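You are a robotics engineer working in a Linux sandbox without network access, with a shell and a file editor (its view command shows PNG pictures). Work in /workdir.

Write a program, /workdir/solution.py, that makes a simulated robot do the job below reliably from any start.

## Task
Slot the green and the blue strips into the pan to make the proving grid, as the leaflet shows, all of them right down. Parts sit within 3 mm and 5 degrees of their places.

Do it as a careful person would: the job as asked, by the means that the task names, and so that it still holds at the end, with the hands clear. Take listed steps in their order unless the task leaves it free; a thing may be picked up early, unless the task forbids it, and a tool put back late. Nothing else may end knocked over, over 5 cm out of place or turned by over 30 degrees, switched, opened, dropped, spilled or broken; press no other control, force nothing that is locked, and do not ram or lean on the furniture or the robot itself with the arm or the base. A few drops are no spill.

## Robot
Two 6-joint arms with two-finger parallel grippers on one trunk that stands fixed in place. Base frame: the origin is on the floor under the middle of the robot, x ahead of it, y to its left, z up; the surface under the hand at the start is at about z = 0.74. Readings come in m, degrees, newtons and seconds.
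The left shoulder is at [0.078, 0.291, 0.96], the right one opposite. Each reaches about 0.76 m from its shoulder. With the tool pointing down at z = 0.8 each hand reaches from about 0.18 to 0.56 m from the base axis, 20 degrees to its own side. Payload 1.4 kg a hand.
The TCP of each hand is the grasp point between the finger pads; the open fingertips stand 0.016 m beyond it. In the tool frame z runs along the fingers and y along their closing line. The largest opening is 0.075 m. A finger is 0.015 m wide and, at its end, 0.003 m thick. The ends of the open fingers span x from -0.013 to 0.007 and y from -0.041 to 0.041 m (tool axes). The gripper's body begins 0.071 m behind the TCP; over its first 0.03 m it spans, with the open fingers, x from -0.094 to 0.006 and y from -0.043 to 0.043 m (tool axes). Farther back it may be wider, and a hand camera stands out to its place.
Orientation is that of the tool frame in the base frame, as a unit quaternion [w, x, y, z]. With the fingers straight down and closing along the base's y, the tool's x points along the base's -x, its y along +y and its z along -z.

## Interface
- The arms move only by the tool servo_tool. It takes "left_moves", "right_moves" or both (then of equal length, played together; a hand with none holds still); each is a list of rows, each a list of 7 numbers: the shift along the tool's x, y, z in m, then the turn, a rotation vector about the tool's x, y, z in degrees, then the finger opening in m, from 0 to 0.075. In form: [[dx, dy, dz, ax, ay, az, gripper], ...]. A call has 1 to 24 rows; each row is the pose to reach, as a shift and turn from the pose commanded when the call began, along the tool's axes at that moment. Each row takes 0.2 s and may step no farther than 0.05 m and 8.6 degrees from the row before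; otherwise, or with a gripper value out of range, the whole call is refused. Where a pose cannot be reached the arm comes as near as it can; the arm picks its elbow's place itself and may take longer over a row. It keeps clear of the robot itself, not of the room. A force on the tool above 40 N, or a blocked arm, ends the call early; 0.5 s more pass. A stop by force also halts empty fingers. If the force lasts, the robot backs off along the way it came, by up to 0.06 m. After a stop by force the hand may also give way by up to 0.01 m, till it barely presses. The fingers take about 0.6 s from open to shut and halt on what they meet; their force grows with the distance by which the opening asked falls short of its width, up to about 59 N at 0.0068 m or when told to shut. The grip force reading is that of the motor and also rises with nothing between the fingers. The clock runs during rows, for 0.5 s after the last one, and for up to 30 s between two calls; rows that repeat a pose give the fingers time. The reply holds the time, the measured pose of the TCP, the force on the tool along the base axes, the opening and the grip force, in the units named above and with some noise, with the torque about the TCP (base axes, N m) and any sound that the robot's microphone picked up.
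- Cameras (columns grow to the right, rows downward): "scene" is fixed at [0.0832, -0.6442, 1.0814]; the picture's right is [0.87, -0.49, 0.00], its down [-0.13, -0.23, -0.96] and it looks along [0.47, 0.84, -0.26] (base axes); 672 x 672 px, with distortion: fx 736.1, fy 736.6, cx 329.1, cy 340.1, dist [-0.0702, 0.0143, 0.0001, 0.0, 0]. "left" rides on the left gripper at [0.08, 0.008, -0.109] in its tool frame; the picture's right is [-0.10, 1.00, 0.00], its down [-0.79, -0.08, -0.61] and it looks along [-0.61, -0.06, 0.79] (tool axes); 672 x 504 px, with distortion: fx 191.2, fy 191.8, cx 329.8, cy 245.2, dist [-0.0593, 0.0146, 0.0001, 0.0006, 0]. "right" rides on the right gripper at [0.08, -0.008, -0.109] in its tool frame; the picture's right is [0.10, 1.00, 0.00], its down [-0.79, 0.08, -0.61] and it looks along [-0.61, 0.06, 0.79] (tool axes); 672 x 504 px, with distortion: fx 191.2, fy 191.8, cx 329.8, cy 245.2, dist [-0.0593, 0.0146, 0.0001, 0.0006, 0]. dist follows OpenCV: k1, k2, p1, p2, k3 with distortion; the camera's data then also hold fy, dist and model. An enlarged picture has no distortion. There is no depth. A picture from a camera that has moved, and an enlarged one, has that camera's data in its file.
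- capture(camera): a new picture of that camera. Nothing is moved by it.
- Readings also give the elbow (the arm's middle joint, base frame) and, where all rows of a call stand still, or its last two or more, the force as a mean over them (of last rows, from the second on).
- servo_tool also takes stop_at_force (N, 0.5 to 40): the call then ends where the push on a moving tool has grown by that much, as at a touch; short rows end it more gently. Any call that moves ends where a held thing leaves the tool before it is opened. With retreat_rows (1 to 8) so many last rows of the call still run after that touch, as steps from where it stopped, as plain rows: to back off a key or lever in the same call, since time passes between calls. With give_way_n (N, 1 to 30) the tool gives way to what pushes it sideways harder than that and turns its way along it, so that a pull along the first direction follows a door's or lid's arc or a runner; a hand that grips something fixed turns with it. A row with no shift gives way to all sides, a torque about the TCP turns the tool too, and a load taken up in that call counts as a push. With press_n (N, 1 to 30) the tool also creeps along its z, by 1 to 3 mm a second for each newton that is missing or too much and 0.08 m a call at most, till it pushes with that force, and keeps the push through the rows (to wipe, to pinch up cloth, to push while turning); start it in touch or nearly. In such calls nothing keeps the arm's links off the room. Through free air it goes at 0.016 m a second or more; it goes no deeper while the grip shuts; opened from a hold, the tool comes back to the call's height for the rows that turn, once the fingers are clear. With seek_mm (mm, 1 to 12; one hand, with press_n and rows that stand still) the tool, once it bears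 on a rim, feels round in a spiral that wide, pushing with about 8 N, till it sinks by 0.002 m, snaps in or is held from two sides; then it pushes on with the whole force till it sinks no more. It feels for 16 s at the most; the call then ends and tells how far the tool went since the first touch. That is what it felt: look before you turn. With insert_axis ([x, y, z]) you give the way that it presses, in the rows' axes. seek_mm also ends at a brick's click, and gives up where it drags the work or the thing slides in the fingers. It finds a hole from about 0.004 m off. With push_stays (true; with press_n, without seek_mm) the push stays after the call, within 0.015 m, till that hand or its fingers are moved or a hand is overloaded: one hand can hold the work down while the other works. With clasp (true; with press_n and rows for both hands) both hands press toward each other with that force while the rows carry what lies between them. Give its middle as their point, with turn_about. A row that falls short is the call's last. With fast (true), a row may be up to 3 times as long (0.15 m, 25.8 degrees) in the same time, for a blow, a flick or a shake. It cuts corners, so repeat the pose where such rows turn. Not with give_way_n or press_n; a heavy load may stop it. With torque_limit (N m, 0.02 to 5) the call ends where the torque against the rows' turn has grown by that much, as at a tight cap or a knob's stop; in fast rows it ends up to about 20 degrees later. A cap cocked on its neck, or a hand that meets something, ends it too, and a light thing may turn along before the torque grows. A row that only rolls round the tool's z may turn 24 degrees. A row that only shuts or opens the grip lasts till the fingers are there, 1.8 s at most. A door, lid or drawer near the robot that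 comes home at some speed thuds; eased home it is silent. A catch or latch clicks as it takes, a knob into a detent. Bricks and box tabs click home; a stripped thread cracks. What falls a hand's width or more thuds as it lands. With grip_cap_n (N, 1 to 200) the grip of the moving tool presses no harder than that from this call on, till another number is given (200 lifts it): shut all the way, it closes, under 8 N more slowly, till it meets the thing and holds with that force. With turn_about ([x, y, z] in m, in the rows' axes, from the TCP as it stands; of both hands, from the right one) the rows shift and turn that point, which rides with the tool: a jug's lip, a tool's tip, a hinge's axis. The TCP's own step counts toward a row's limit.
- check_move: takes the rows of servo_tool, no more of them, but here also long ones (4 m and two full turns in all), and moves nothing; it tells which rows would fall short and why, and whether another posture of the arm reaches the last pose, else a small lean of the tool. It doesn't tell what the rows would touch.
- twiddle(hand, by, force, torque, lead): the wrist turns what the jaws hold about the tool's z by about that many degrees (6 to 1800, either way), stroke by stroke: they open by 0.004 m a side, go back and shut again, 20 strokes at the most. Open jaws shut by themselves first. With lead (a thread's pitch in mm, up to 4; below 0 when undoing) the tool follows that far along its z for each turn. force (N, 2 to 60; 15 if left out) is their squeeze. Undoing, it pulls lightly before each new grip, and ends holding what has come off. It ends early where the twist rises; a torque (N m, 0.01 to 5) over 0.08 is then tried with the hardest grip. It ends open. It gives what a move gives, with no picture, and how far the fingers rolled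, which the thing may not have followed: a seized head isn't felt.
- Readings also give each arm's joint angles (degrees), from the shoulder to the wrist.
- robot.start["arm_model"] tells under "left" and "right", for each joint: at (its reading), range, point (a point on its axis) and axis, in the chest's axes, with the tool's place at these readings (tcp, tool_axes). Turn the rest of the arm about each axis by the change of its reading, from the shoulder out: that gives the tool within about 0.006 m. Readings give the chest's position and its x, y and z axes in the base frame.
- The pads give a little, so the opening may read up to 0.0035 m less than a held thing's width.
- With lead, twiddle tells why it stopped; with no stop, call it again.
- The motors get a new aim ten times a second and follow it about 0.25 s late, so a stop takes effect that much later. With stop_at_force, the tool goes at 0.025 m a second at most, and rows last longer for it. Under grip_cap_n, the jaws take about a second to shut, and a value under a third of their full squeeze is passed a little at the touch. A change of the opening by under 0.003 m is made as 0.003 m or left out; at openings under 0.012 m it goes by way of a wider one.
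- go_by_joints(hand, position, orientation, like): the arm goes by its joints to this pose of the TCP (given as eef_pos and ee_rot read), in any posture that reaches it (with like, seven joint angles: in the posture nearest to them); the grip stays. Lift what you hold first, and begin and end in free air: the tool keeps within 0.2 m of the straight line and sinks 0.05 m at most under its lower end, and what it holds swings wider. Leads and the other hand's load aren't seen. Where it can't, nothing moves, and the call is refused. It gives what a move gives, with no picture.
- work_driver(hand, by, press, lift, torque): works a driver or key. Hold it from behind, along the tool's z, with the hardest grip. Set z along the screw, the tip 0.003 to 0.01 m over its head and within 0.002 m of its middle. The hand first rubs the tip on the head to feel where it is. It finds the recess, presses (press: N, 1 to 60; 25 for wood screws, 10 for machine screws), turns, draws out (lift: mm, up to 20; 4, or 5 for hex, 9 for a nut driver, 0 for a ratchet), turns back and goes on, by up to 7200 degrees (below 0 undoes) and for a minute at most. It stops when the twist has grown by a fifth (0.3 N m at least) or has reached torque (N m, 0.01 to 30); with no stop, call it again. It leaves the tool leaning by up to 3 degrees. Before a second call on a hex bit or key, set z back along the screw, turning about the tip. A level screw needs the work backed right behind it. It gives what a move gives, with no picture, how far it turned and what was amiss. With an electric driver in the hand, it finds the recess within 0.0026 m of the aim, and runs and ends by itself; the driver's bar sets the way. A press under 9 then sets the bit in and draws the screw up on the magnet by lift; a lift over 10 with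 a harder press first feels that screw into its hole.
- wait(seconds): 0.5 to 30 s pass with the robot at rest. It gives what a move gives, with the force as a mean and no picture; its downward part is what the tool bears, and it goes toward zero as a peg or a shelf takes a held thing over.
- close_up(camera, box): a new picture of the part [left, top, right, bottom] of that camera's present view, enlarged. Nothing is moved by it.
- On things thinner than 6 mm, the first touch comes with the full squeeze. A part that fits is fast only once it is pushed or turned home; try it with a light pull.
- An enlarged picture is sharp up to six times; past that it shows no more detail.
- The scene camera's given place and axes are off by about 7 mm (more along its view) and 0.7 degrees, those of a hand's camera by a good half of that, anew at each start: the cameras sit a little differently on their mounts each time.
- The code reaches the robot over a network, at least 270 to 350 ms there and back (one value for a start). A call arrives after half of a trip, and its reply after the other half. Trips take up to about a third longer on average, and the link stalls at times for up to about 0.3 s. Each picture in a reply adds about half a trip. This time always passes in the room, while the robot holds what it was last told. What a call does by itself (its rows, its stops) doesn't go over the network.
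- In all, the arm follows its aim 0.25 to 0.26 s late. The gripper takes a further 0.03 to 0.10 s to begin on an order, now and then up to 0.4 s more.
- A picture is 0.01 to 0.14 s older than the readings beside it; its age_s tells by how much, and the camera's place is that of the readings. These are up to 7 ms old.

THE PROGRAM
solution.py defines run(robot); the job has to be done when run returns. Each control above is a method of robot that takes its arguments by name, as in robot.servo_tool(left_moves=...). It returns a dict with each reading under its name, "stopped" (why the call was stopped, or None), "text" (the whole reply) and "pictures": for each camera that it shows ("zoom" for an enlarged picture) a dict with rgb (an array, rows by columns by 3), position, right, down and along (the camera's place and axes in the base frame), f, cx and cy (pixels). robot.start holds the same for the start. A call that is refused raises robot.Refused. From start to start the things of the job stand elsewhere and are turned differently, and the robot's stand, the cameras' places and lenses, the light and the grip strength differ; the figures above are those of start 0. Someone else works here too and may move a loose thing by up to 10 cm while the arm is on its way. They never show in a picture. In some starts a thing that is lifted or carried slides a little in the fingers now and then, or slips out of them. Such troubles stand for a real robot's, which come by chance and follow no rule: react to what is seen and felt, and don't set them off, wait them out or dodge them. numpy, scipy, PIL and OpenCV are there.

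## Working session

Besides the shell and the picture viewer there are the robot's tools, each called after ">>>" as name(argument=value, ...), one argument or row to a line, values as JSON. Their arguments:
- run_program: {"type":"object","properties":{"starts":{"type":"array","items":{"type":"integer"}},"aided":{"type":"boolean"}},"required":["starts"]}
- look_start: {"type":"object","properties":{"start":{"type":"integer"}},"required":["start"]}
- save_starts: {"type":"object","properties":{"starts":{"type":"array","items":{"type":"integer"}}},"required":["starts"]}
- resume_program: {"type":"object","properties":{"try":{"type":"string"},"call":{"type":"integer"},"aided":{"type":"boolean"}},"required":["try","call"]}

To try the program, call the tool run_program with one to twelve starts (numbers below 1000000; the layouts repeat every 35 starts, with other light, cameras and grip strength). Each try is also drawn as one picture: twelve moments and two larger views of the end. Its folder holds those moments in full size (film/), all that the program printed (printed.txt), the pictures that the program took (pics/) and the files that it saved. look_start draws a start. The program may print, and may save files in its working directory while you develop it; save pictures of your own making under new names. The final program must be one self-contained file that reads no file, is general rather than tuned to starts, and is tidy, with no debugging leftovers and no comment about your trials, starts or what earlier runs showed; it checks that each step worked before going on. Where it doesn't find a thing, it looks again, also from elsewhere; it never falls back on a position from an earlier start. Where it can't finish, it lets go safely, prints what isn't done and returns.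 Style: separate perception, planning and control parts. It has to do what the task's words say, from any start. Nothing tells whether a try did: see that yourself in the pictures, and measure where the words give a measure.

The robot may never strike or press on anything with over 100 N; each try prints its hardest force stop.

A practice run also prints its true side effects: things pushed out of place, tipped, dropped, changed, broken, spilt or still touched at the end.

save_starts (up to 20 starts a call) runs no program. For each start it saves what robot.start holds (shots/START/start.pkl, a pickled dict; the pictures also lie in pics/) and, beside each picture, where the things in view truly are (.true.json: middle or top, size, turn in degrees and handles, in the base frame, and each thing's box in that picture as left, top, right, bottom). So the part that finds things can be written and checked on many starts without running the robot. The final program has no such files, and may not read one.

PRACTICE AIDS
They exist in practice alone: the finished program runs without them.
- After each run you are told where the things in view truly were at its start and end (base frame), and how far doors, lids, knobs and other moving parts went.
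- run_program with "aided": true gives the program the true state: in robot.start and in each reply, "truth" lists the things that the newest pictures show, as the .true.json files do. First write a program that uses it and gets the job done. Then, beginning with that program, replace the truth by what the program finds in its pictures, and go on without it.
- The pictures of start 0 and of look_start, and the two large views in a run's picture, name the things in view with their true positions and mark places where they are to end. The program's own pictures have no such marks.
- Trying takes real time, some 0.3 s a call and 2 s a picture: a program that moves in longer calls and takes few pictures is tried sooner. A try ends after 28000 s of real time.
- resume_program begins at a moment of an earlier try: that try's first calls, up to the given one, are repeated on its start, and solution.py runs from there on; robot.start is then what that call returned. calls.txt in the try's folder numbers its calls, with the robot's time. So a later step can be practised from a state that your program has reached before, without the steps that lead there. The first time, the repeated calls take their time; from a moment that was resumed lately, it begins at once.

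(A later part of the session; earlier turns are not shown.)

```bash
    """The tool in the frame of a strip: on a green tooth, or where the fingers will stand in a cell."""
    return hand_pose(GRIP_PLACE[colour], 0, STRIP_HEIGHT - GRIP_DEPTH, tilt=tilt)


def facing(pose, arm):
    """A symmetric part's pose with its x pointing away from the arm's shoulder."""
    away = pose[:2, 3] - arm.kinematics.pivots[0, :2]
    return pose if pose[:2, 0] @ away > 0 else pose @ turn(z=np.pi)


def seat(pan_pose, colour, slot):
    """Where a strip sits when it is right down."""
    across = turn(z=np.pi / 2 * (colour == "blue"))
    return pan_pose @ across @ shift(0, SLOTS[colour][slot], SLOT_FLOOR)


def best_grasp(arm, colour, places):
    """The grasp with which the arm handles a strip best at and above all places, and its slack."""
    best = None
    for tilt in TILTS:
        hold = grasp(colour, tilt)
        slack = arm.slack(*(shift(z=z) @ facing(place, arm) @ hold for place in places for z in (0, CARRY_HEIGHT)))
        if best is None or slack > best[1]:
            best = hold, slack
        if slack > EASY_SLACK + 6 * DEG:
            break
    return best


def pan_slack(pan_pose, workers):
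    """The least slack with which the arms serve the outer slots of their colours."""
    return min(best_grasp(arm, colour, [seat(pan_pose, colour, slot)])[1]
               for colour, arm in workers.items() for slot in (0, -1))


def pan_clearance(pan_pose, bodies):
    """The gap, seen from above, between the pan and other parts."""
    gaps = [(np.abs(apply(inverse(pan_pose) @ body.pose, body.shape.points)[:, :2]) - PAN_HALF).max(1).min()
            for body in bodies]
    return min(gaps, default=1.0)


def plan_haul(pan_pose, arms, workers, obstacles):
    """The pull on the inside of a wall that best brings the slots within reach: arm, opening, start, end."""
    options = []
    room = min(pan_clearance(pan_pose, obstacles) - 4 * MM, 15 * MM)
    for wall in range(4):
        square = pan_pose @ turn(z=wall * np.pi / 2)
        if square[0, 0] < -0.5:
            continue
        hook = square @ shift(16 * MM - PAN_INNER[wall % 2], 0, PAN_FLOOR + FINGERTIP[2] + 6 * MM)
        opening = WIDE_OPEN if wall % 2 else 0.036
        for veer, length in itertools.product(np.array([0, -12, 12]) * DEG, np.arange(0.02, 0.25, 0.02)):
            way = -(square @ turn(z=veer))[:3, 0]
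            if min(pan_clearance(shift(*way * length * k / 4) @ pan_pose, obstacles) for k in range(1, 5)) < room:
                continue
            slack = min(pan_slack(shift(*way * length) @ pan_pose, workers), EASY_SLACK + 4 * DEG)
            options.append((slack - 0.1 * length - 0.02 * abs(veer), hook, way * (length + 10 * MM), opening))
    for _, hook, pull, opening in sorted(options, key=lambda option: -option[0]):
        for tilt, arm in itertools.product(np.array([0, 8, 16, 24]) * DEG, arms):
            start, end = hook @ hand_pose(0, 0, 0, tilt=tilt), shift(*pull) @ hook @ hand_pose(0, 0, 0)
            if arm.slack(shift(z=CARRY_HEIGHT) @ start, start, end) > 4 * DEG:
                return arm, opening, start, end
    return None


def gripper_hulls(tool, opening, margin):
    """Point sets whose convex hulls cover a gripper."""
    hulls = [box_corners((-0.094, -0.043, -0.071), (0.002, 0.043, -0.101)),
             box_corners((-0.075, -0.031, -0.101), (-0.013, 0.031, -0.2))]
    for side in (-1, 1):
        rings = [box_corners((back - margin, side * (opening / 2 - margin), z + margin),
                             (front + margin, side * (opening / 2 + thickness + margin), z))
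                 for z, back, front, thickness in FINGER_SECTIONS]
        hulls += [np.vstack(pair) for pair in zip(rings, rings[1:])]
    return [apply(tool, hull) for hull in hulls]


def arm_spheres(arm, goal):
    """Centres and radii of spheres that cover an arm from the elbow on."""
    tool, pivots, _ = arm.kinematics.chain(arm.kinematics.solve(goal))
    hand = apply(tool, [(0, 0, 0), (-0.02, 0, -0.04), (-0.044, 0, -0.085), (-0.044, 0, -0.16), (0.08, 0, -0.109)])
    return (np.vstack([hand, pivots[4], np.linspace(pivots[2], pivots[3], 5)]),
            np.array([0.02, 0.04, 0.07, 0.05, 0.03] + [0.05] * 6))


def arm_gap(first, second):
    return (np.linalg.norm(first[0][:, None] - second[0], axis=2) - first[1][:, None] - second[1]).min()


def plan_post(watcher, lens, worker, pan, colour):
    """A pose from which the watcher's camera sees the pan and a strip's face while keeping off the worker."""
    seats = [facing(seat(pan.pose, colour, slot), worker) for slot in (0, -1)]
    tools = [place @ best_grasp(worker, colour, [place])[0] for place in seats]
    busy = [arm_spheres(worker, shift(z=z) @ tool) for tool in tools for z in (0, CARRY_HEIGHT)]
    points = SHAPES[colour].points
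    ends = [points[side * points[:, 0] > 0.6 * HALF_LENGTH[colour]] for side in (-1, 1)]
    above, best = shift(z=ENTRY[colour]), (0, None)
    for x, aside, yaw, tilt in itertools.product(np.arange(0.26, 0.47, 0.05), np.arange(0.12, 0.33, 0.04),
                                                 (0, 25, 50), (10, 25)):
        post = hand_pose(x, pan.pose[1, 3] + watcher.side * aside, TABLE_Z + 0.14,
                         -watcher.side * yaw * DEG, tilt * DEG)
        if abs(post[1, 3]) > 0.3 or watcher.slack(post) < 5 * DEG:
            continue
        spheres = arm_spheres(watcher, post)
        if min(arm_gap(spheres, other) for other in busy) < 0.035:
            continue
        lens.pose, scores = post @ watcher.mount, []
        for place, tool in zip(seats, tools):
            lens.hidden[:] = 0
            for hull in gripper_hulls(post, 0, 4 * MM) + gripper_hulls(above @ tool, 0, 4 * MM):
                lens.hide(hull)
            shown = [lens.shows(lens.project(apply(pose, part))).mean() for pose, part in
                     [(above @ place, ends[0]), (above @ place, ends[1]), (pan.pose, pan.shape.points)]]
            sight = lens.pose[:3, 3] - place[:3, 3]
            scores.append(np.prod(np.add(shown, 0.1)) * min(abs(unit(sight) @ place[:3, 1]), 0.6)
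                          / np.linalg.norm(sight))
        best = max(best, (min(scores), post), key=lambda entry: entry[0])
    return best[1]


E
cat > src/35_scene.py <<'E'
# ======================================================================================
# Perception: keeping track of the pan, the strips and the hands
# ======================================================================================

ON_TABLE = np.array([1, 1, 1e-3, 1e-3, 1e-3, 1])
GOOD_SUPPORT = {"pan": 0.6, "green": 0.45, "blue": 0.4}


class Strip(Body):
    """A strip: in a slot, in a hand (holder, and its pose in the tool), or neither."""

    def __init__(self, colour, pose):
        super().__init__(colour, pose)
        self.slot = self.holder = self.in_tool = None


def narrowing(reach):
    """Search reaches in pixels, from the given one down to a tight one."""
    reach = int(np.clip(reach, 5, 40))
    return [round(reach * 0.6 ** k) for k in range(6) if reach * 0.6 ** k > 4] + [3]


def best_fit(views, bodies, scene, priors, reach, starts, enough):
    """Fit from several starts (each a dict of poses) till one finds enough support; keep the best."""
    things = list(dict.fromkeys(prior.thing for prior in priors))
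    original, best = [thing.pose for thing in things], None
    for start in starts:
        for thing, pose in zip(things, original):
            thing.pose = start.get(thing, pose)
        fit = Fit(views, bodies, scene, priors, narrowing(reach))
        if best is None or fit.score() > best[0]:
            best = fit.score(), fit, [thing.pose for thing in things]
            if fit.support() > enough:
                break
    for thing, pose in zip(things, best[2]):
        thing.pose = pose
    return best[1]


def scattered(thing, sigma, count):
    """Starts for a fit: the thing's present pose, then poses around it."""
    noise = np.random.default_rng(0).normal(size=(count - 1, 6))
    return [{}] + [{thing: thing.pose @ from_twist(row * sigma)} for row in noise]


class Scene:
    """What is known of the pan and the strips, kept up to date from the hands' cameras."""

    def __init__(self, robot, arms):
        self.robot, self.arms = robot, arms
        self.lenses = {arm: View(robot.start["pictures"][arm.hand]) for arm in arms}
        self.pan, self.strips = None, []

    def bodies(self):
        return [self.pan] + self.strips

    def seated(self):
        return [strip for strip in self.strips if strip.slot is not None]

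    def standing(self, colour=None):
        return [s for s in self.strips if s.slot is None and s.holder is None and colour in (None, s.kind)]

    def picture(self, arm, focus=None):
        """A new view from a hand, enlarged on the focus points if there are any."""
        lens = self.lenses[arm]
        lens.pose = arm.pose() @ arm.mount
        if focus is None:
            view = View(self.robot.capture(camera=arm.hand)["pictures"][arm.hand])
        else:
            pixels = np.clip(lens.project(focus), 14, lens.size - 14)
            box = np.r_[pixels.min(0) - 14, pixels.max(0) + 14].astype(int).tolist()
            view = View(self.robot.close_up(camera=arm.hand, box=box)["pictures"]["zoom"])
        view.pose = lens.pose
        for other in self.arms:
            for hull in gripper_hulls(other.pose(), other.opening(), (1 if other is arm else 4) * MM):
                view.hide(hull)
        return view

    def find_pan(self, view, doubt):
        """Search a view for the pan; the view's pose is fitted along with it."""
        guesses = pan_guesses(view)
        if not guesses:
            return None
        pan = Body("pan", guesses[0])
        priors = [Prior(view, view.pose, doubt), Prior(pan, pan.pose, spread(300, 300) * ON_TABLE ** 2)]
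        fit = best_fit([view], [pan], [pan], priors, 0.08 * view.focal[0], [{pan: g} for g in guesses], 0.8)
        return pan if fit.support() > GOOD_SUPPORT["pan"] and fit.samples() > 350 else None

    def find_strips(self, view):
        """Add the upright strips that a view shows and that are not known yet."""
        for colour in HALF_LENGTH:
            fresh = [Strip(colour, pose) for pose in strip_guesses(view, colour)
                     if all(np.linalg.norm(pose[:2, 3] - s.pose[:2, 3]) > 0.02 for s in self.strips)]
            for strip in fresh:
                sigma = spread([8, 4, 2], [1, 0.5, 3])
                fit = best_fit([view], [strip], self.bodies() + fresh, [Prior(strip, strip.pose, sigma)],
                               0.03 * view.focal[0], scattered(strip, sigma / 2, 4), 0.6)
                if fit.support() > GOOD_SUPPORT[colour]:
                    self.strips.append(strip)

    def locate(self, arm, bodies, focus):
        """A view whose pose is fitted to parts that have not moved, or None if they are not there."""
        view = self.picture(arm, focus)
        distance = np.linalg.norm(view.pose[:3, 3] - bodies[0].pose[:3, 3])
        reach = 1.5 * view.focal[0] * (arm.doubt[0] / distance + arm.doubt[3])
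        fit = best_fit([view], bodies, self.bodies(), [Prior(view, view.pose, arm.doubt)], reach,
                       scattered(view, arm.doubt, 6), 0.75)
        if fit.support(bodies[0]) < GOOD_SUPPORT[bodies[0].kind]:
            return None
        arm.seen_at(view.pose @ inverse(arm.mount))
        return view

    def measure(self, strip, views, sigma, tries=8):
        """Fit a strip to located views; true if it was found."""
        reach = max(1.5 * view.focal[0] * (sigma[:3].max() + 0.1 * sigma[3:].max())
                    / np.linalg.norm(view.pose[:3, 3] - strip.pose[:3, 3]) for view in views)
        before = strip.pose
        fit = best_fit(views, [strip], self.bodies(), [Prior(strip, strip.pose, sigma)], reach,
                       scattered(strip, sigma, tries), 0.7)
        found = fit.support() > GOOD_SUPPORT[strip.kind]
        if not found:
            strip.pose = before
        return found


def calibrate(sightings, pan):
    """Fit both arms' joint errors and the pan's place to sightings (arm, angles, read pose, camera in the pan)."""
    arms = list(dict.fromkeys(sighting[0] for sighting in sightings))
    scale = np.r_[np.tile(np.array([0.7, 2, 2, 2, 1.5, 1.5, 0.4, 0.4, 0.4]) * DEG, len(arms)), 0.05, 0.05, 0.2]

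    def unpack(values):
        values = values * scale
        errors = {arm: values[9 * k:9 * k + 6] for k, arm in enumerate(arms)}
        mounts = {arm: turn(*values[9 * k + 6:9 * k + 9]) @ arm.mount for k, arm in enumerate(arms)}
        return errors, mounts, pan.pose @ shift(*values[-3:-1]) @ turn(z=values[-1])

    def misfit(values):
        errors, mounts, pan_pose = unpack(values)
        return np.concatenate([values] + [
            offset(arm.correction(angles, errors[arm]) @ read @ mounts[arm], pan_pose @ camera) / spread(1.5, 0.3)
            for arm, angles, read, camera in sightings])

    errors, mounts, pan.pose = unpack(least_squares(misfit, np.zeros(len(scale)), loss="soft_l1", f_scale=2).x)
    for arm in arms:
        arm.joint_error, arm.mount, arm.doubt = errors[arm], mounts[arm], spread(3, 0.6)
        arm.residue = arm.trim = np.eye(4)


E
python3 - <<'E'
s=open('src/20_view.py').read()
s=s[:s.index("    def support(self, body")]+'''    def support(self, body=None):
        """The share of the visible edge samples that lie on a picture edge."""
        return sum(m.hits().sum() for m in self.matches if body in (None, m.body)) / (self.samples(body) + 10)

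    def samples(self, body=None):
        return sum(len(m.points) for m in self.matches if body in (None, m.body))

    def score(self):
        """Like support, but it counts strong and close edges for more."""
        return sum(np.sqrt(m.misses(0.8)[1]).sum() for m in self.matches) / (self.samples() + 100)


'''
open('src/20_view.py','w').write(s)
E
cat > src/70_task.py <<'E'
# ======================================================================================
# The job
# ======================================================================================

PICK_OPENING = 0.02


def end_errors(colour, error):
    """How far a strip's two ends are off, along, across and up, for a twist from where it should be."""
    ends = np.array([[-1, 0, 0], [1, 0, 0]]) * HALF_LENGTH[colour]
    return apply(from_twist(error), ends) - ends


class Job:
    def __init__(self, robot):
        self.arms = [Arm(robot, hand) for hand in HANDS]
        self.scene = Scene(robot, self.arms)
        self.workers = {}
        self.post = None

    def other(self, arm):
        return self.arms[arm is self.arms[0]]

    def park(self, arm):
        home = hand_pose(0.33, 0.3 * arm.side, TABLE_Z + 0.22, tilt=5 * DEG)
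        here = arm.pose()
        arm.move(shift(z=max(0, TABLE_Z + 0.11 - here[2, 3])) @ here, home, step=0.03)
        self.post = None

    def survey(self):
        scene, sightings, views = self.scene, [], []
        for arm in self.arms:
            self.park(arm)
        for arm in self.arms:
            tips, count = [], 0
            stations = [(0.45, 0.2, 0.27, 5, 15), (0.42, 0.05, 0.24, 30, 12), (0.43, 0.1, 0.2, 80, 10),
                        (0.35, 0.12, 0.28, 10, 10), (0.5, 0.22, 0.2, 0, 20), (0.33, 0.05, 0.22, 45, 5),
                        (0.47, 0.12, 0.2, 40, 20)]
            for x, y, z, yaw, tilt in stations:
                arm.settle(hand_pose(x, y * arm.side, TABLE_Z + z, -yaw * DEG * arm.side, tilt * DEG))
                tips.append(scene.picture(arm, apply(arm.pose(), box_corners((0, -0.05, -0.02), (0.012, 0.05, 0.025)))))
                view = scene.picture(arm)
                pan = scene.find_pan(view, arm.doubt)
                if pan is None:
                    continue
                scene.pan = scene.pan or pan
                if pan.pose[:3, 0] @ scene.pan.pose[:3, 0] < 0:
                    pan.pose = pan.pose @ turn(z=np.pi)
                sightings.append((arm, arm.angles(), arm.read_pose(), inverse(pan.pose) @ view.pose))
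                views.append(view)
                count += 1
                mount = camera_mount(tips, arm.read_mount, arm.opening())
                if count >= 3 and mount is not None:
                    arm.mount = mount
                    break
            else:
                raise Trouble("the pan was not found")
            self.park(arm)
        calibrate(sightings, scene.pan)
        for view, sighting in zip(views, sightings):
            view.pose = scene.pan.pose @ sighting[3]
            scene.find_strips(view)
        for colour in SLOTS:
            side = np.mean([strip.pose[1, 3] for strip in scene.standing(colour)])
            self.workers[colour] = self.arms[int(side < 0.05)]

    def locate_pan(self, arm, extra=None):
        scene = self.scene
        for _ in range(2):
            focus = scene.pan.corners() if extra is None else np.vstack([scene.pan.corners(), extra])
            view = scene.locate(arm, [scene.pan], focus)
            if view is not None:
                return view
            pan = scene.find_pan(scene.picture(arm), arm.doubt)
            if pan is None:
                break
            if pan.pose[:3, 0] @ scene.pan.pose[:3, 0] < 0:
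                pan.pose = pan.pose @ turn(z=np.pi)
            for strip in scene.seated():
                strip.pose = pan.pose @ inverse(scene.pan.pose) @ strip.pose
            scene.pan.pose = pan.pose
        raise Trouble("the pan is not in sight")

    def bring_pan_near(self):
        scene = self.scene
        for _ in range(5):
            if pan_slack(scene.pan.pose, self.workers) > EASY_SLACK:
                return
            before = scene.pan.pose
            arm, opening, start, end = plan_haul(before, self.arms, self.workers, scene.standing())
            arm.grip = opening
            arm.settle(shift(z=CARRY_HEIGHT) @ start)
            self.locate_pan(arm)
            if scene.pan.pose is before:
                arm.settle(shift(z=0.025) @ start)
                self.locate_pan(arm)
            if scene.pan.pose is before:
                arm.ease(start, step=3 * MM)
                arm.haul(start, end)
                arm.move(arm.pose() @ shift(-0.005, 0, -0.01), end @ shift(-0.01, 0, -CARRY_HEIGHT), end @ shift(-0.09, 0, -0.14))
                self.locate_pan(arm)
            self.park(arm)

    def pick(self, arm, strip, hold):
        scene = self.scene
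        strip.pose = facing(strip.pose, arm)
        arm.grip = PICK_OPENING
        arm.move(shift(z=CARRY_HEIGHT) @ strip.pose @ hold)
        arm.settle(shift(z=0.045) @ strip.pose @ hold)
        rack = [strip] + [s for s in scene.standing(strip.kind) if s is not strip]
        view = scene.locate(arm, [scene.pan] + scene.standing(), None)
        if view is None:
            view = self.locate_pan(arm, strip.corners())
        for s in rack:
            scene.measure(s, [view], spread([3, 2, 1], [1, 0.3, 1]))
        arm.ease(strip.pose @ hold, step=4 * MM)
        arm.set_grip(0.0)
        strip.holder, strip.in_tool = arm, inverse(arm.pose()) @ strip.pose
        twist = offset(inverse(hold), strip.in_tool) * [1, 0, 1, 0, 1, 0]
        strip.in_tool = inverse(hold) @ from_twist(twist)
        arm.ease(shift(z=0.02) @ strip.pose @ hold, strength=0.7, step=4 * MM)
        arm.move(shift(z=CARRY_HEIGHT) @ strip.pose @ hold, step=0.015)

    def watch(self, strip, slot, sigma):
        arm = self.workers[strip.kind]
        if strip.holder:
            strip.pose = arm.pose() @ strip.in_tool
        views = [self.locate_pan(a, strip.corners()) for a in (self.other(arm), arm)]
        if strip.holder:
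            strip.pose = arm.pose() @ strip.in_tool
        if not self.scene.measure(strip, views, sigma):
            raise Trouble("the strip is not in sight")
        if strip.holder:
            strip.in_tool = inverse(arm.pose()) @ strip.pose
        return offset(facing(seat(self.scene.pan.pose, strip.kind, slot), arm), strip.pose)

    def insert(self, arm, strip, slot):
        colour, scene = strip.kind, self.scene

        def at(height, along=0.0, pitch=0.0):
            return facing(seat(scene.pan.pose, colour, slot), arm) @ shift(along, 0, height) @ turn(y=pitch) @ inverse(strip.in_tool)

        tight = spread([1.5, 0.7, 1.5], [0.7, 1, 0.5])
        arm.move(at(CARRY_HEIGHT))
        arm.settle(at(ENTRY[colour] + 0.016))
        self.watch(strip, slot, spread([4, 1.5, 4], [1.5, 3, 1]))
        for _ in range(4):
            arm.settle(at(ENTRY[colour] + 0.006))
            error = self.watch(strip, slot, tight)
            if np.abs(end_errors(colour, error)[:, :2]).max() < 1.2 * MM:
                break
        arm.ease(at(ENTRY[colour] - 0.012))
        error = self.watch(strip, slot, tight)
        if colour == "blue":
            arm.ease(at(0.026, -0.002, 2 * DEG), at(0.018, -0.002, 2 * DEG), at(0.016, 0.004, 2 * DEG), at(0.008, 0.003))
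            error = self.watch(strip, slot, tight)
        arm.ease(at(-0.008))
        error = self.watch(strip, slot, tight)
        arm.ease(at(0))
        arm.set_grip(PICK_OPENING)
        strip.holder, strip.slot = None, slot
        arm.move(at(CARRY_HEIGHT), step=0.01)
        self.watch(strip, slot, tight)

    def do(self):
        self.survey()
        for colour in SLOTS:
            arm = self.workers[colour]
            for slot in range(len(SLOTS[colour])):
                self.bring_pan_near()
                scene = self.scene
                if self.post is None:
                    watcher = self.other(arm)
                    self.post = plan_post(watcher, scene.lenses[watcher], arm, scene.pan, colour)
                    watcher.grip = 0.0
                    watcher.settle(self.post)
                strip = min(scene.standing(colour), key=lambda s: abs(s.pose[1, 3] - scene.pan.pose[1, 3]))
                hold, _ = best_grasp(arm, colour, [strip.pose, seat(scene.pan.pose, colour, slot)])
                self.pick(arm, strip, hold)
                self.insert(arm, strip, slot)
            for arm in self.arms:
                self.park(arm)


def run(robot):
    Job(robot).do()
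E
cat > dev/debug.py <<'E'


# ---- development instrumentation (not part of the final file) ----
import pickle as _pickle, time as _time, traceback as _tb, os as _os
np.set_printoptions(precision=1, suppress=True, linewidth=220)
_U = np.r_[[MM]*3, [DEG]*3]
_LOG, _N, _OUT = [], [0], []
def _p(*a):
    _OUT.append(f'[{_N[0]}] ' + ' '.join(str(x) for x in a))
_print = print
def print(*a):
    _p('SAYS', *a)
class _Spy:
    def __init__(s, robot):
        s.r = robot; s.start = robot.start; s.Refused = robot.Refused; s.t = 0; s.keep('start', {}, robot.start)
    def keep(s, name, kw, r):
        c = dict(r); c['pictures'] = {k: {a: b for a, b in p.items() if a != 'rgb'} for k, p in r.get('pictures', {}).items()}
        _LOG.append((name, kw, c))
    def __getattr__(s, name):
        def f(**kw):
            r = getattr(s.r, name)(**kw); _N[0] += 1; s.keep(name, kw, r); s.t = r.get('time_s', s.t)
            if r.get('stopped'): _p('STOPPED', r['stopped'])
            for k in r:
                if 'sound' in k or 'heard' in k: _p('SOUND', k, r[k])
            return r
        return f
def _draw(view, fit, text):
    im = np.ascontiguousarray(view.rgb[..., ::-1]).astype(np.uint8)
    cv2.drawContours(im, cv2.findContours(view.hidden, cv2.RETR_LIST, cv2.CHAIN_APPROX_SIMPLE)[0], -1, (160, 0, 160))
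    for m in fit.matches:
        if m.view is view:
            for p, h in zip(view.project(apply(m.body.pose, m.points)), m.hits()):
                cv2.circle(im, tuple(np.rint(p).astype(int)), 0, (0, 255, 255) if h else (0, 0, 255), -1)
    cv2.putText(im, text, (5, 18), 0, 0.55, (255, 255, 255), 3); cv2.putText(im, text, (5, 18), 0, 0.55, (0, 0, 0), 1)
    return im
_IMS = []
_bf = best_fit
def best_fit(views, bodies, scene, priors, *a, **k):
    t = _time.time(); before = priors[0].thing.pose
    fit = _bf(views, bodies, scene, priors, *a, **k)
    text = f'{bodies[0].kind}x{len(bodies)} sup {fit.support(bodies[0]):.2f} sc {fit.score():.2f} n {fit.samples()}'
    _p('   fit', type(priors[0].thing).__name__, text, 'moved', offset(before, priors[0].thing.pose) / _U, f'f={views[0].focal[0]:.0f} {_time.time()-t:.1f}s')
    for v in views: _IMS.append((_N[0], text, cv2.imencode('.jpg', _draw(v, fit, f'{_N[0]} {text}'), [cv2.IMWRITE_JPEG_QUALITY, 88])[1]))
    return fit
def _pp(P): return f'{P[:3,3]/MM} ypr {Rotation.from_matrix(P[:3,:3]).as_euler("ZYX",degrees=True)}'
def _wrap(cls, name, after=None, before=None):
    if not hasattr(cls, name): return
    f = getattr(cls, name)
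    def g(self, *a, **k):
        if before: before(self, *a, **k)
        r = f(self, *a, **k)
        if after: after(self, r, *a, **k)
        return r
    setattr(cls, name, g)
def _state(job, *a, **k):
    for arm in job.arms: _p(arm.hand, 'dq', arm.joint_error / DEG, 'mount', to_twist(arm.mount @ inverse(arm.read_mount)) / _U)
    for b in job.scene.bodies(): _p(b.kind, _pp(b.pose))
_wrap(Job, 'survey', _state)
_wrap(Job, 'watch', lambda j, r, strip, *a, **k: _p('WATCH', strip.kind, r / _U, 'ends', end_errors(strip.kind, r)[:, 1:].T.ravel() / MM, 'tool', _pp(inverse(strip.in_tool)) if strip.holder else None, 'F', j.workers[strip.kind].reading[j.workers[strip.kind].hand + '_wrist_force']))
_wrap(Job, 'pick', lambda j, r, arm, strip, *a, **k: _p('PICKED', strip.kind, _pp(strip.pose), 'opening', arm.opening(), arm.reading[arm.hand + '_finger_force']))
_wrap(Arm, 'haul', lambda arm, r, s, e: _p('HAULED', arm.hand, _pp(s), _pp(e), 'at', _pp(arm.pose())))
_wrap(Scene, 'find_pan', lambda sc, r, *a, **k: _p('FIND_PAN', r and _pp(r.pose)))
_plan_post = plan_post
def plan_post(*a):
    r = _plan_post(*a); _p('POST', None if r is None else _pp(r)); return r
_run = run
def run(robot):
    spy = _Spy(robot); t = _time.process_time()
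    try: _run(spy)
    except Exception: _p('CRASH', _tb.format_exc())
    _p('END robot time', spy.t, 'cpu', round(_time.process_time() - t))
    _pickle.dump(_LOG, open('log.pkl', 'wb')); _pickle.dump(_IMS, open('fits.pkl', 'wb')); open('trace.txt', 'w').write('\n'.join(_OUT) + '\n')
    _print('\n'.join(l[:200] for l in _OUT if 'SAYS' in l or 'CRASH' in l or 'END' in l)[-900:])
E
cat > build.sh <<'E'
#!/bin/bash
cd /workdir
if [ "$1" = final ]; then cat src/*.py > solution.py; else cat src/*.py dev/debug.py "$@" > solution.py; fi
python3 -c "import solution" && wc -l solution.py
E
chmod +x build.sh; ./build.sh
cat > dev/fits.py <<'E'
import sys,pickle,cv2
sys.path.insert(0,'/workdir')
from mos import mosaic
I=pickle.load(open(f'/workdir/runs/{sys.argv[1]}/fits.pkl','rb'))
sel=[]
for a in sys.argv[3:]:
    n,_,k=a.partition(':'); sel+=[cv2.imdecode(i[2],1) for i in I if i[0]==int(n) and k in i[1]][-(2 if k else 9):]
mosaic(sel,min(len(sel),3 if len(sel) in (3,5,6,9) else 4 if len(sel)>4 else 2),'/workdir/view/a.png',float(sys.argv[2]))
E
cat > dev/t1.py <<'E'
from lib import *
class R: pass
for s in [0,3,6,10,15,18,24,29,31,33,16]:
    r=R(); r.start=pickle.load(open(f'shots/{s}/start.pkl','rb')); r.capture=lambda camera:r.start
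    arms=[Arm(r,h) for h in HANDS]; sc=Scene(r,arms); t=time.time()
    v=sc.picture(arms[0]); p=sc.find_pan(v,arms[0].doubt)
    th={}
    for c in ['scene','left','right']:
        for x in json.load(open(f'shots/{s}/pics/000_{c}.true.json'))['things']: th[tuple(x['centre'])]=x
    B=true_bodies(th.values()); pan=[b for b in B if b.kind=='pan'][0]; t1=time.time()-t
    W={'green':arms[0],'blue':arms[1]}; t=time.time(); sl=pan_slack(pan.pose,W)/DEG
    h=plan_haul(pan.pose,arms,W,[b for b in B if b is not pan]); t2=time.time()-t
    print(s,p and offset(pan.pose,p.pose)/U,round(t1,1),'slack',round(sl,1),h and (h[0].hand,h[2][:3,3]*1000,(h[3]-h[2])[:3,3]*1000),round(t2,1))
    if sl<9: pan.pose=shift(*(h[3]-h[2])[:3,3])@pan.pose
    t=time.time()
    for c,w in W.items():
        o=arms[w is arms[0]]; P=plan_post(o,sc.lenses[o],w,pan,c); print('   post',c,P[:3,3],Rotation.from_matrix(P[:3,:3]).as_euler('ZYX',degrees=True),round(time.time()-t,1))
E
python3 dev/t1.py
```

```text
1213 solution.py
0 [  -0.29    7.55   -0.     -0.      0.   -177.6 ] 0.3 slack 2.7 ('left', array([348.1 ,  68.92, 768.  ]), array([-49.38,   7.82,   0.  ])) 0.8
   post green [ 0.31 -0.14  0.88] [180.  25. 180.] 0.6
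   post blue [0.26 0.26 0.88] [180.  25. 180.] 0.9
3 [ -8.7   29.29  -0.     0.     0.   -85.95] 0.3 slack -180.0 ('left', array([510.03,  68.81, 768.  ]), array([-249.85,   -8.72,    0.  ])) 2.2
   post green [ 0.26 -0.15  0.88] [180.  25. 180.] 0.6
   post blue [0.46 0.25 0.88] [130.  25. 180.] 0.9
6 [  2.54   3.63  -0.     0.    -0.   179.58] 0.3 slack -180.0 ('left', array([428.84,  40.36, 768.  ]), array([-88.89, -14.08,   0.  ])) 1.0
   post green [ 0.31 -0.16  0.88] [180.  25. 180.] 0.6
   post blue [0.46 0.28 0.88] [ 155.   10. -180.] 0.9
10 [  -0.08   -7.1     0.     -0.      0.   -179.53] 0.3 slack -180.0 ('left', array([400.26,  60.93, 768.  ]), array([-149.43,   13.07,    0.  ])) 1.3
   post green [ 0.26 -0.13  0.88] [180.  25. 180.] 0.6
   post blue [0.46 0.27 0.88] [130.  10. 180.] 0.8
15 [  -4.7    -1.61    0.     -0.     -0.   -179.41] 0.3 slack -180.0 ('left', array([475.26,  53.93, 768.  ]), array([-229.12,   20.05,    0.  ])) 2.2
   post green [ 0.26 -0.13  0.88] [180.  25. 180.] 0.6
   post blue [0.46 0.27 0.88] [130.  10. 180.] 0.8
18 [ -19.52  -21.17    0.      0.     -0.   -175.75] 0.3 slack -180.0 ('left', array([464.05,  88.89, 768.  ]), array([-209.87,   -7.33,    0.  ])) 4.1
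   post green [ 0.36 -0.16  0.88] [-155.   25.  180.] 0.6
   post blue [0.26 0.28 0.88] [180.  25. 180.] 0.8
24 [ 4.9   0.69  0.   -0.    0.    0.72] 0.3 slack -180.0 ('left', array([435.09,  31.44, 768.  ]), array([-109.85,   -5.76,    0.  ])) 1.4
   post green [ 0.26 -0.17  0.88] [180.  25. 180.] 0.6
   post blue [0.31 0.27 0.88] [180.  25. 180.] 0.9
29 [ -0.7  -22.11  -0.     0.     0.     1.64] 0.3 slack 16.0 ('right', array([417.03, -27.97, 768.  ]), array([  7.76, -28.98,   0.  ])) 0.5
   post green [ 0.31 -0.18  0.88] [180.  25. 180.] 0.6
   post blue [0.41 0.3  0.88] [ 155.   25. -180.] 0.9
31 [ 1.09  9.39 -0.   -0.    0.   -3.49] 0.3 slack 8.5 ('left', array([295.05,  72.89, 768.  ]), array([-29.98,  -1.05,   0.  ])) 0.6
   post green [ 0.36 -0.17  0.88] [-155.   25.  180.] 0.6
   post blue [0.26 0.27 0.88] [180.  25. 180.] 0.8
33 [-0.12 -3.24 -0.    0.    0.    2.49] 0.3 slack -180.0 ('left', array([390.22,  50.21, 768.  ]), array([-89.78,   6.28,   0.  ])) 1.6
   post green [ 0.31 -0.15  0.88] [180.  25. 180.] 0.6
   post blue [0.26 0.25 0.88] [180.  25. 180.] 1.0
16 [-23.38 -18.65  -0.     0.     0.     3.69] 0.3 slack -180.0 ('left', array([381.87, 135.39, 768.  ]), array([-168.35,   23.66,    0.  ])) 1.8
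   post green [ 0.36 -0.09  0.88] [-155.   10.  180.] 0.6
   post blue [0.46 0.27 0.88] [ 155.   10. -180.] 0.6
```

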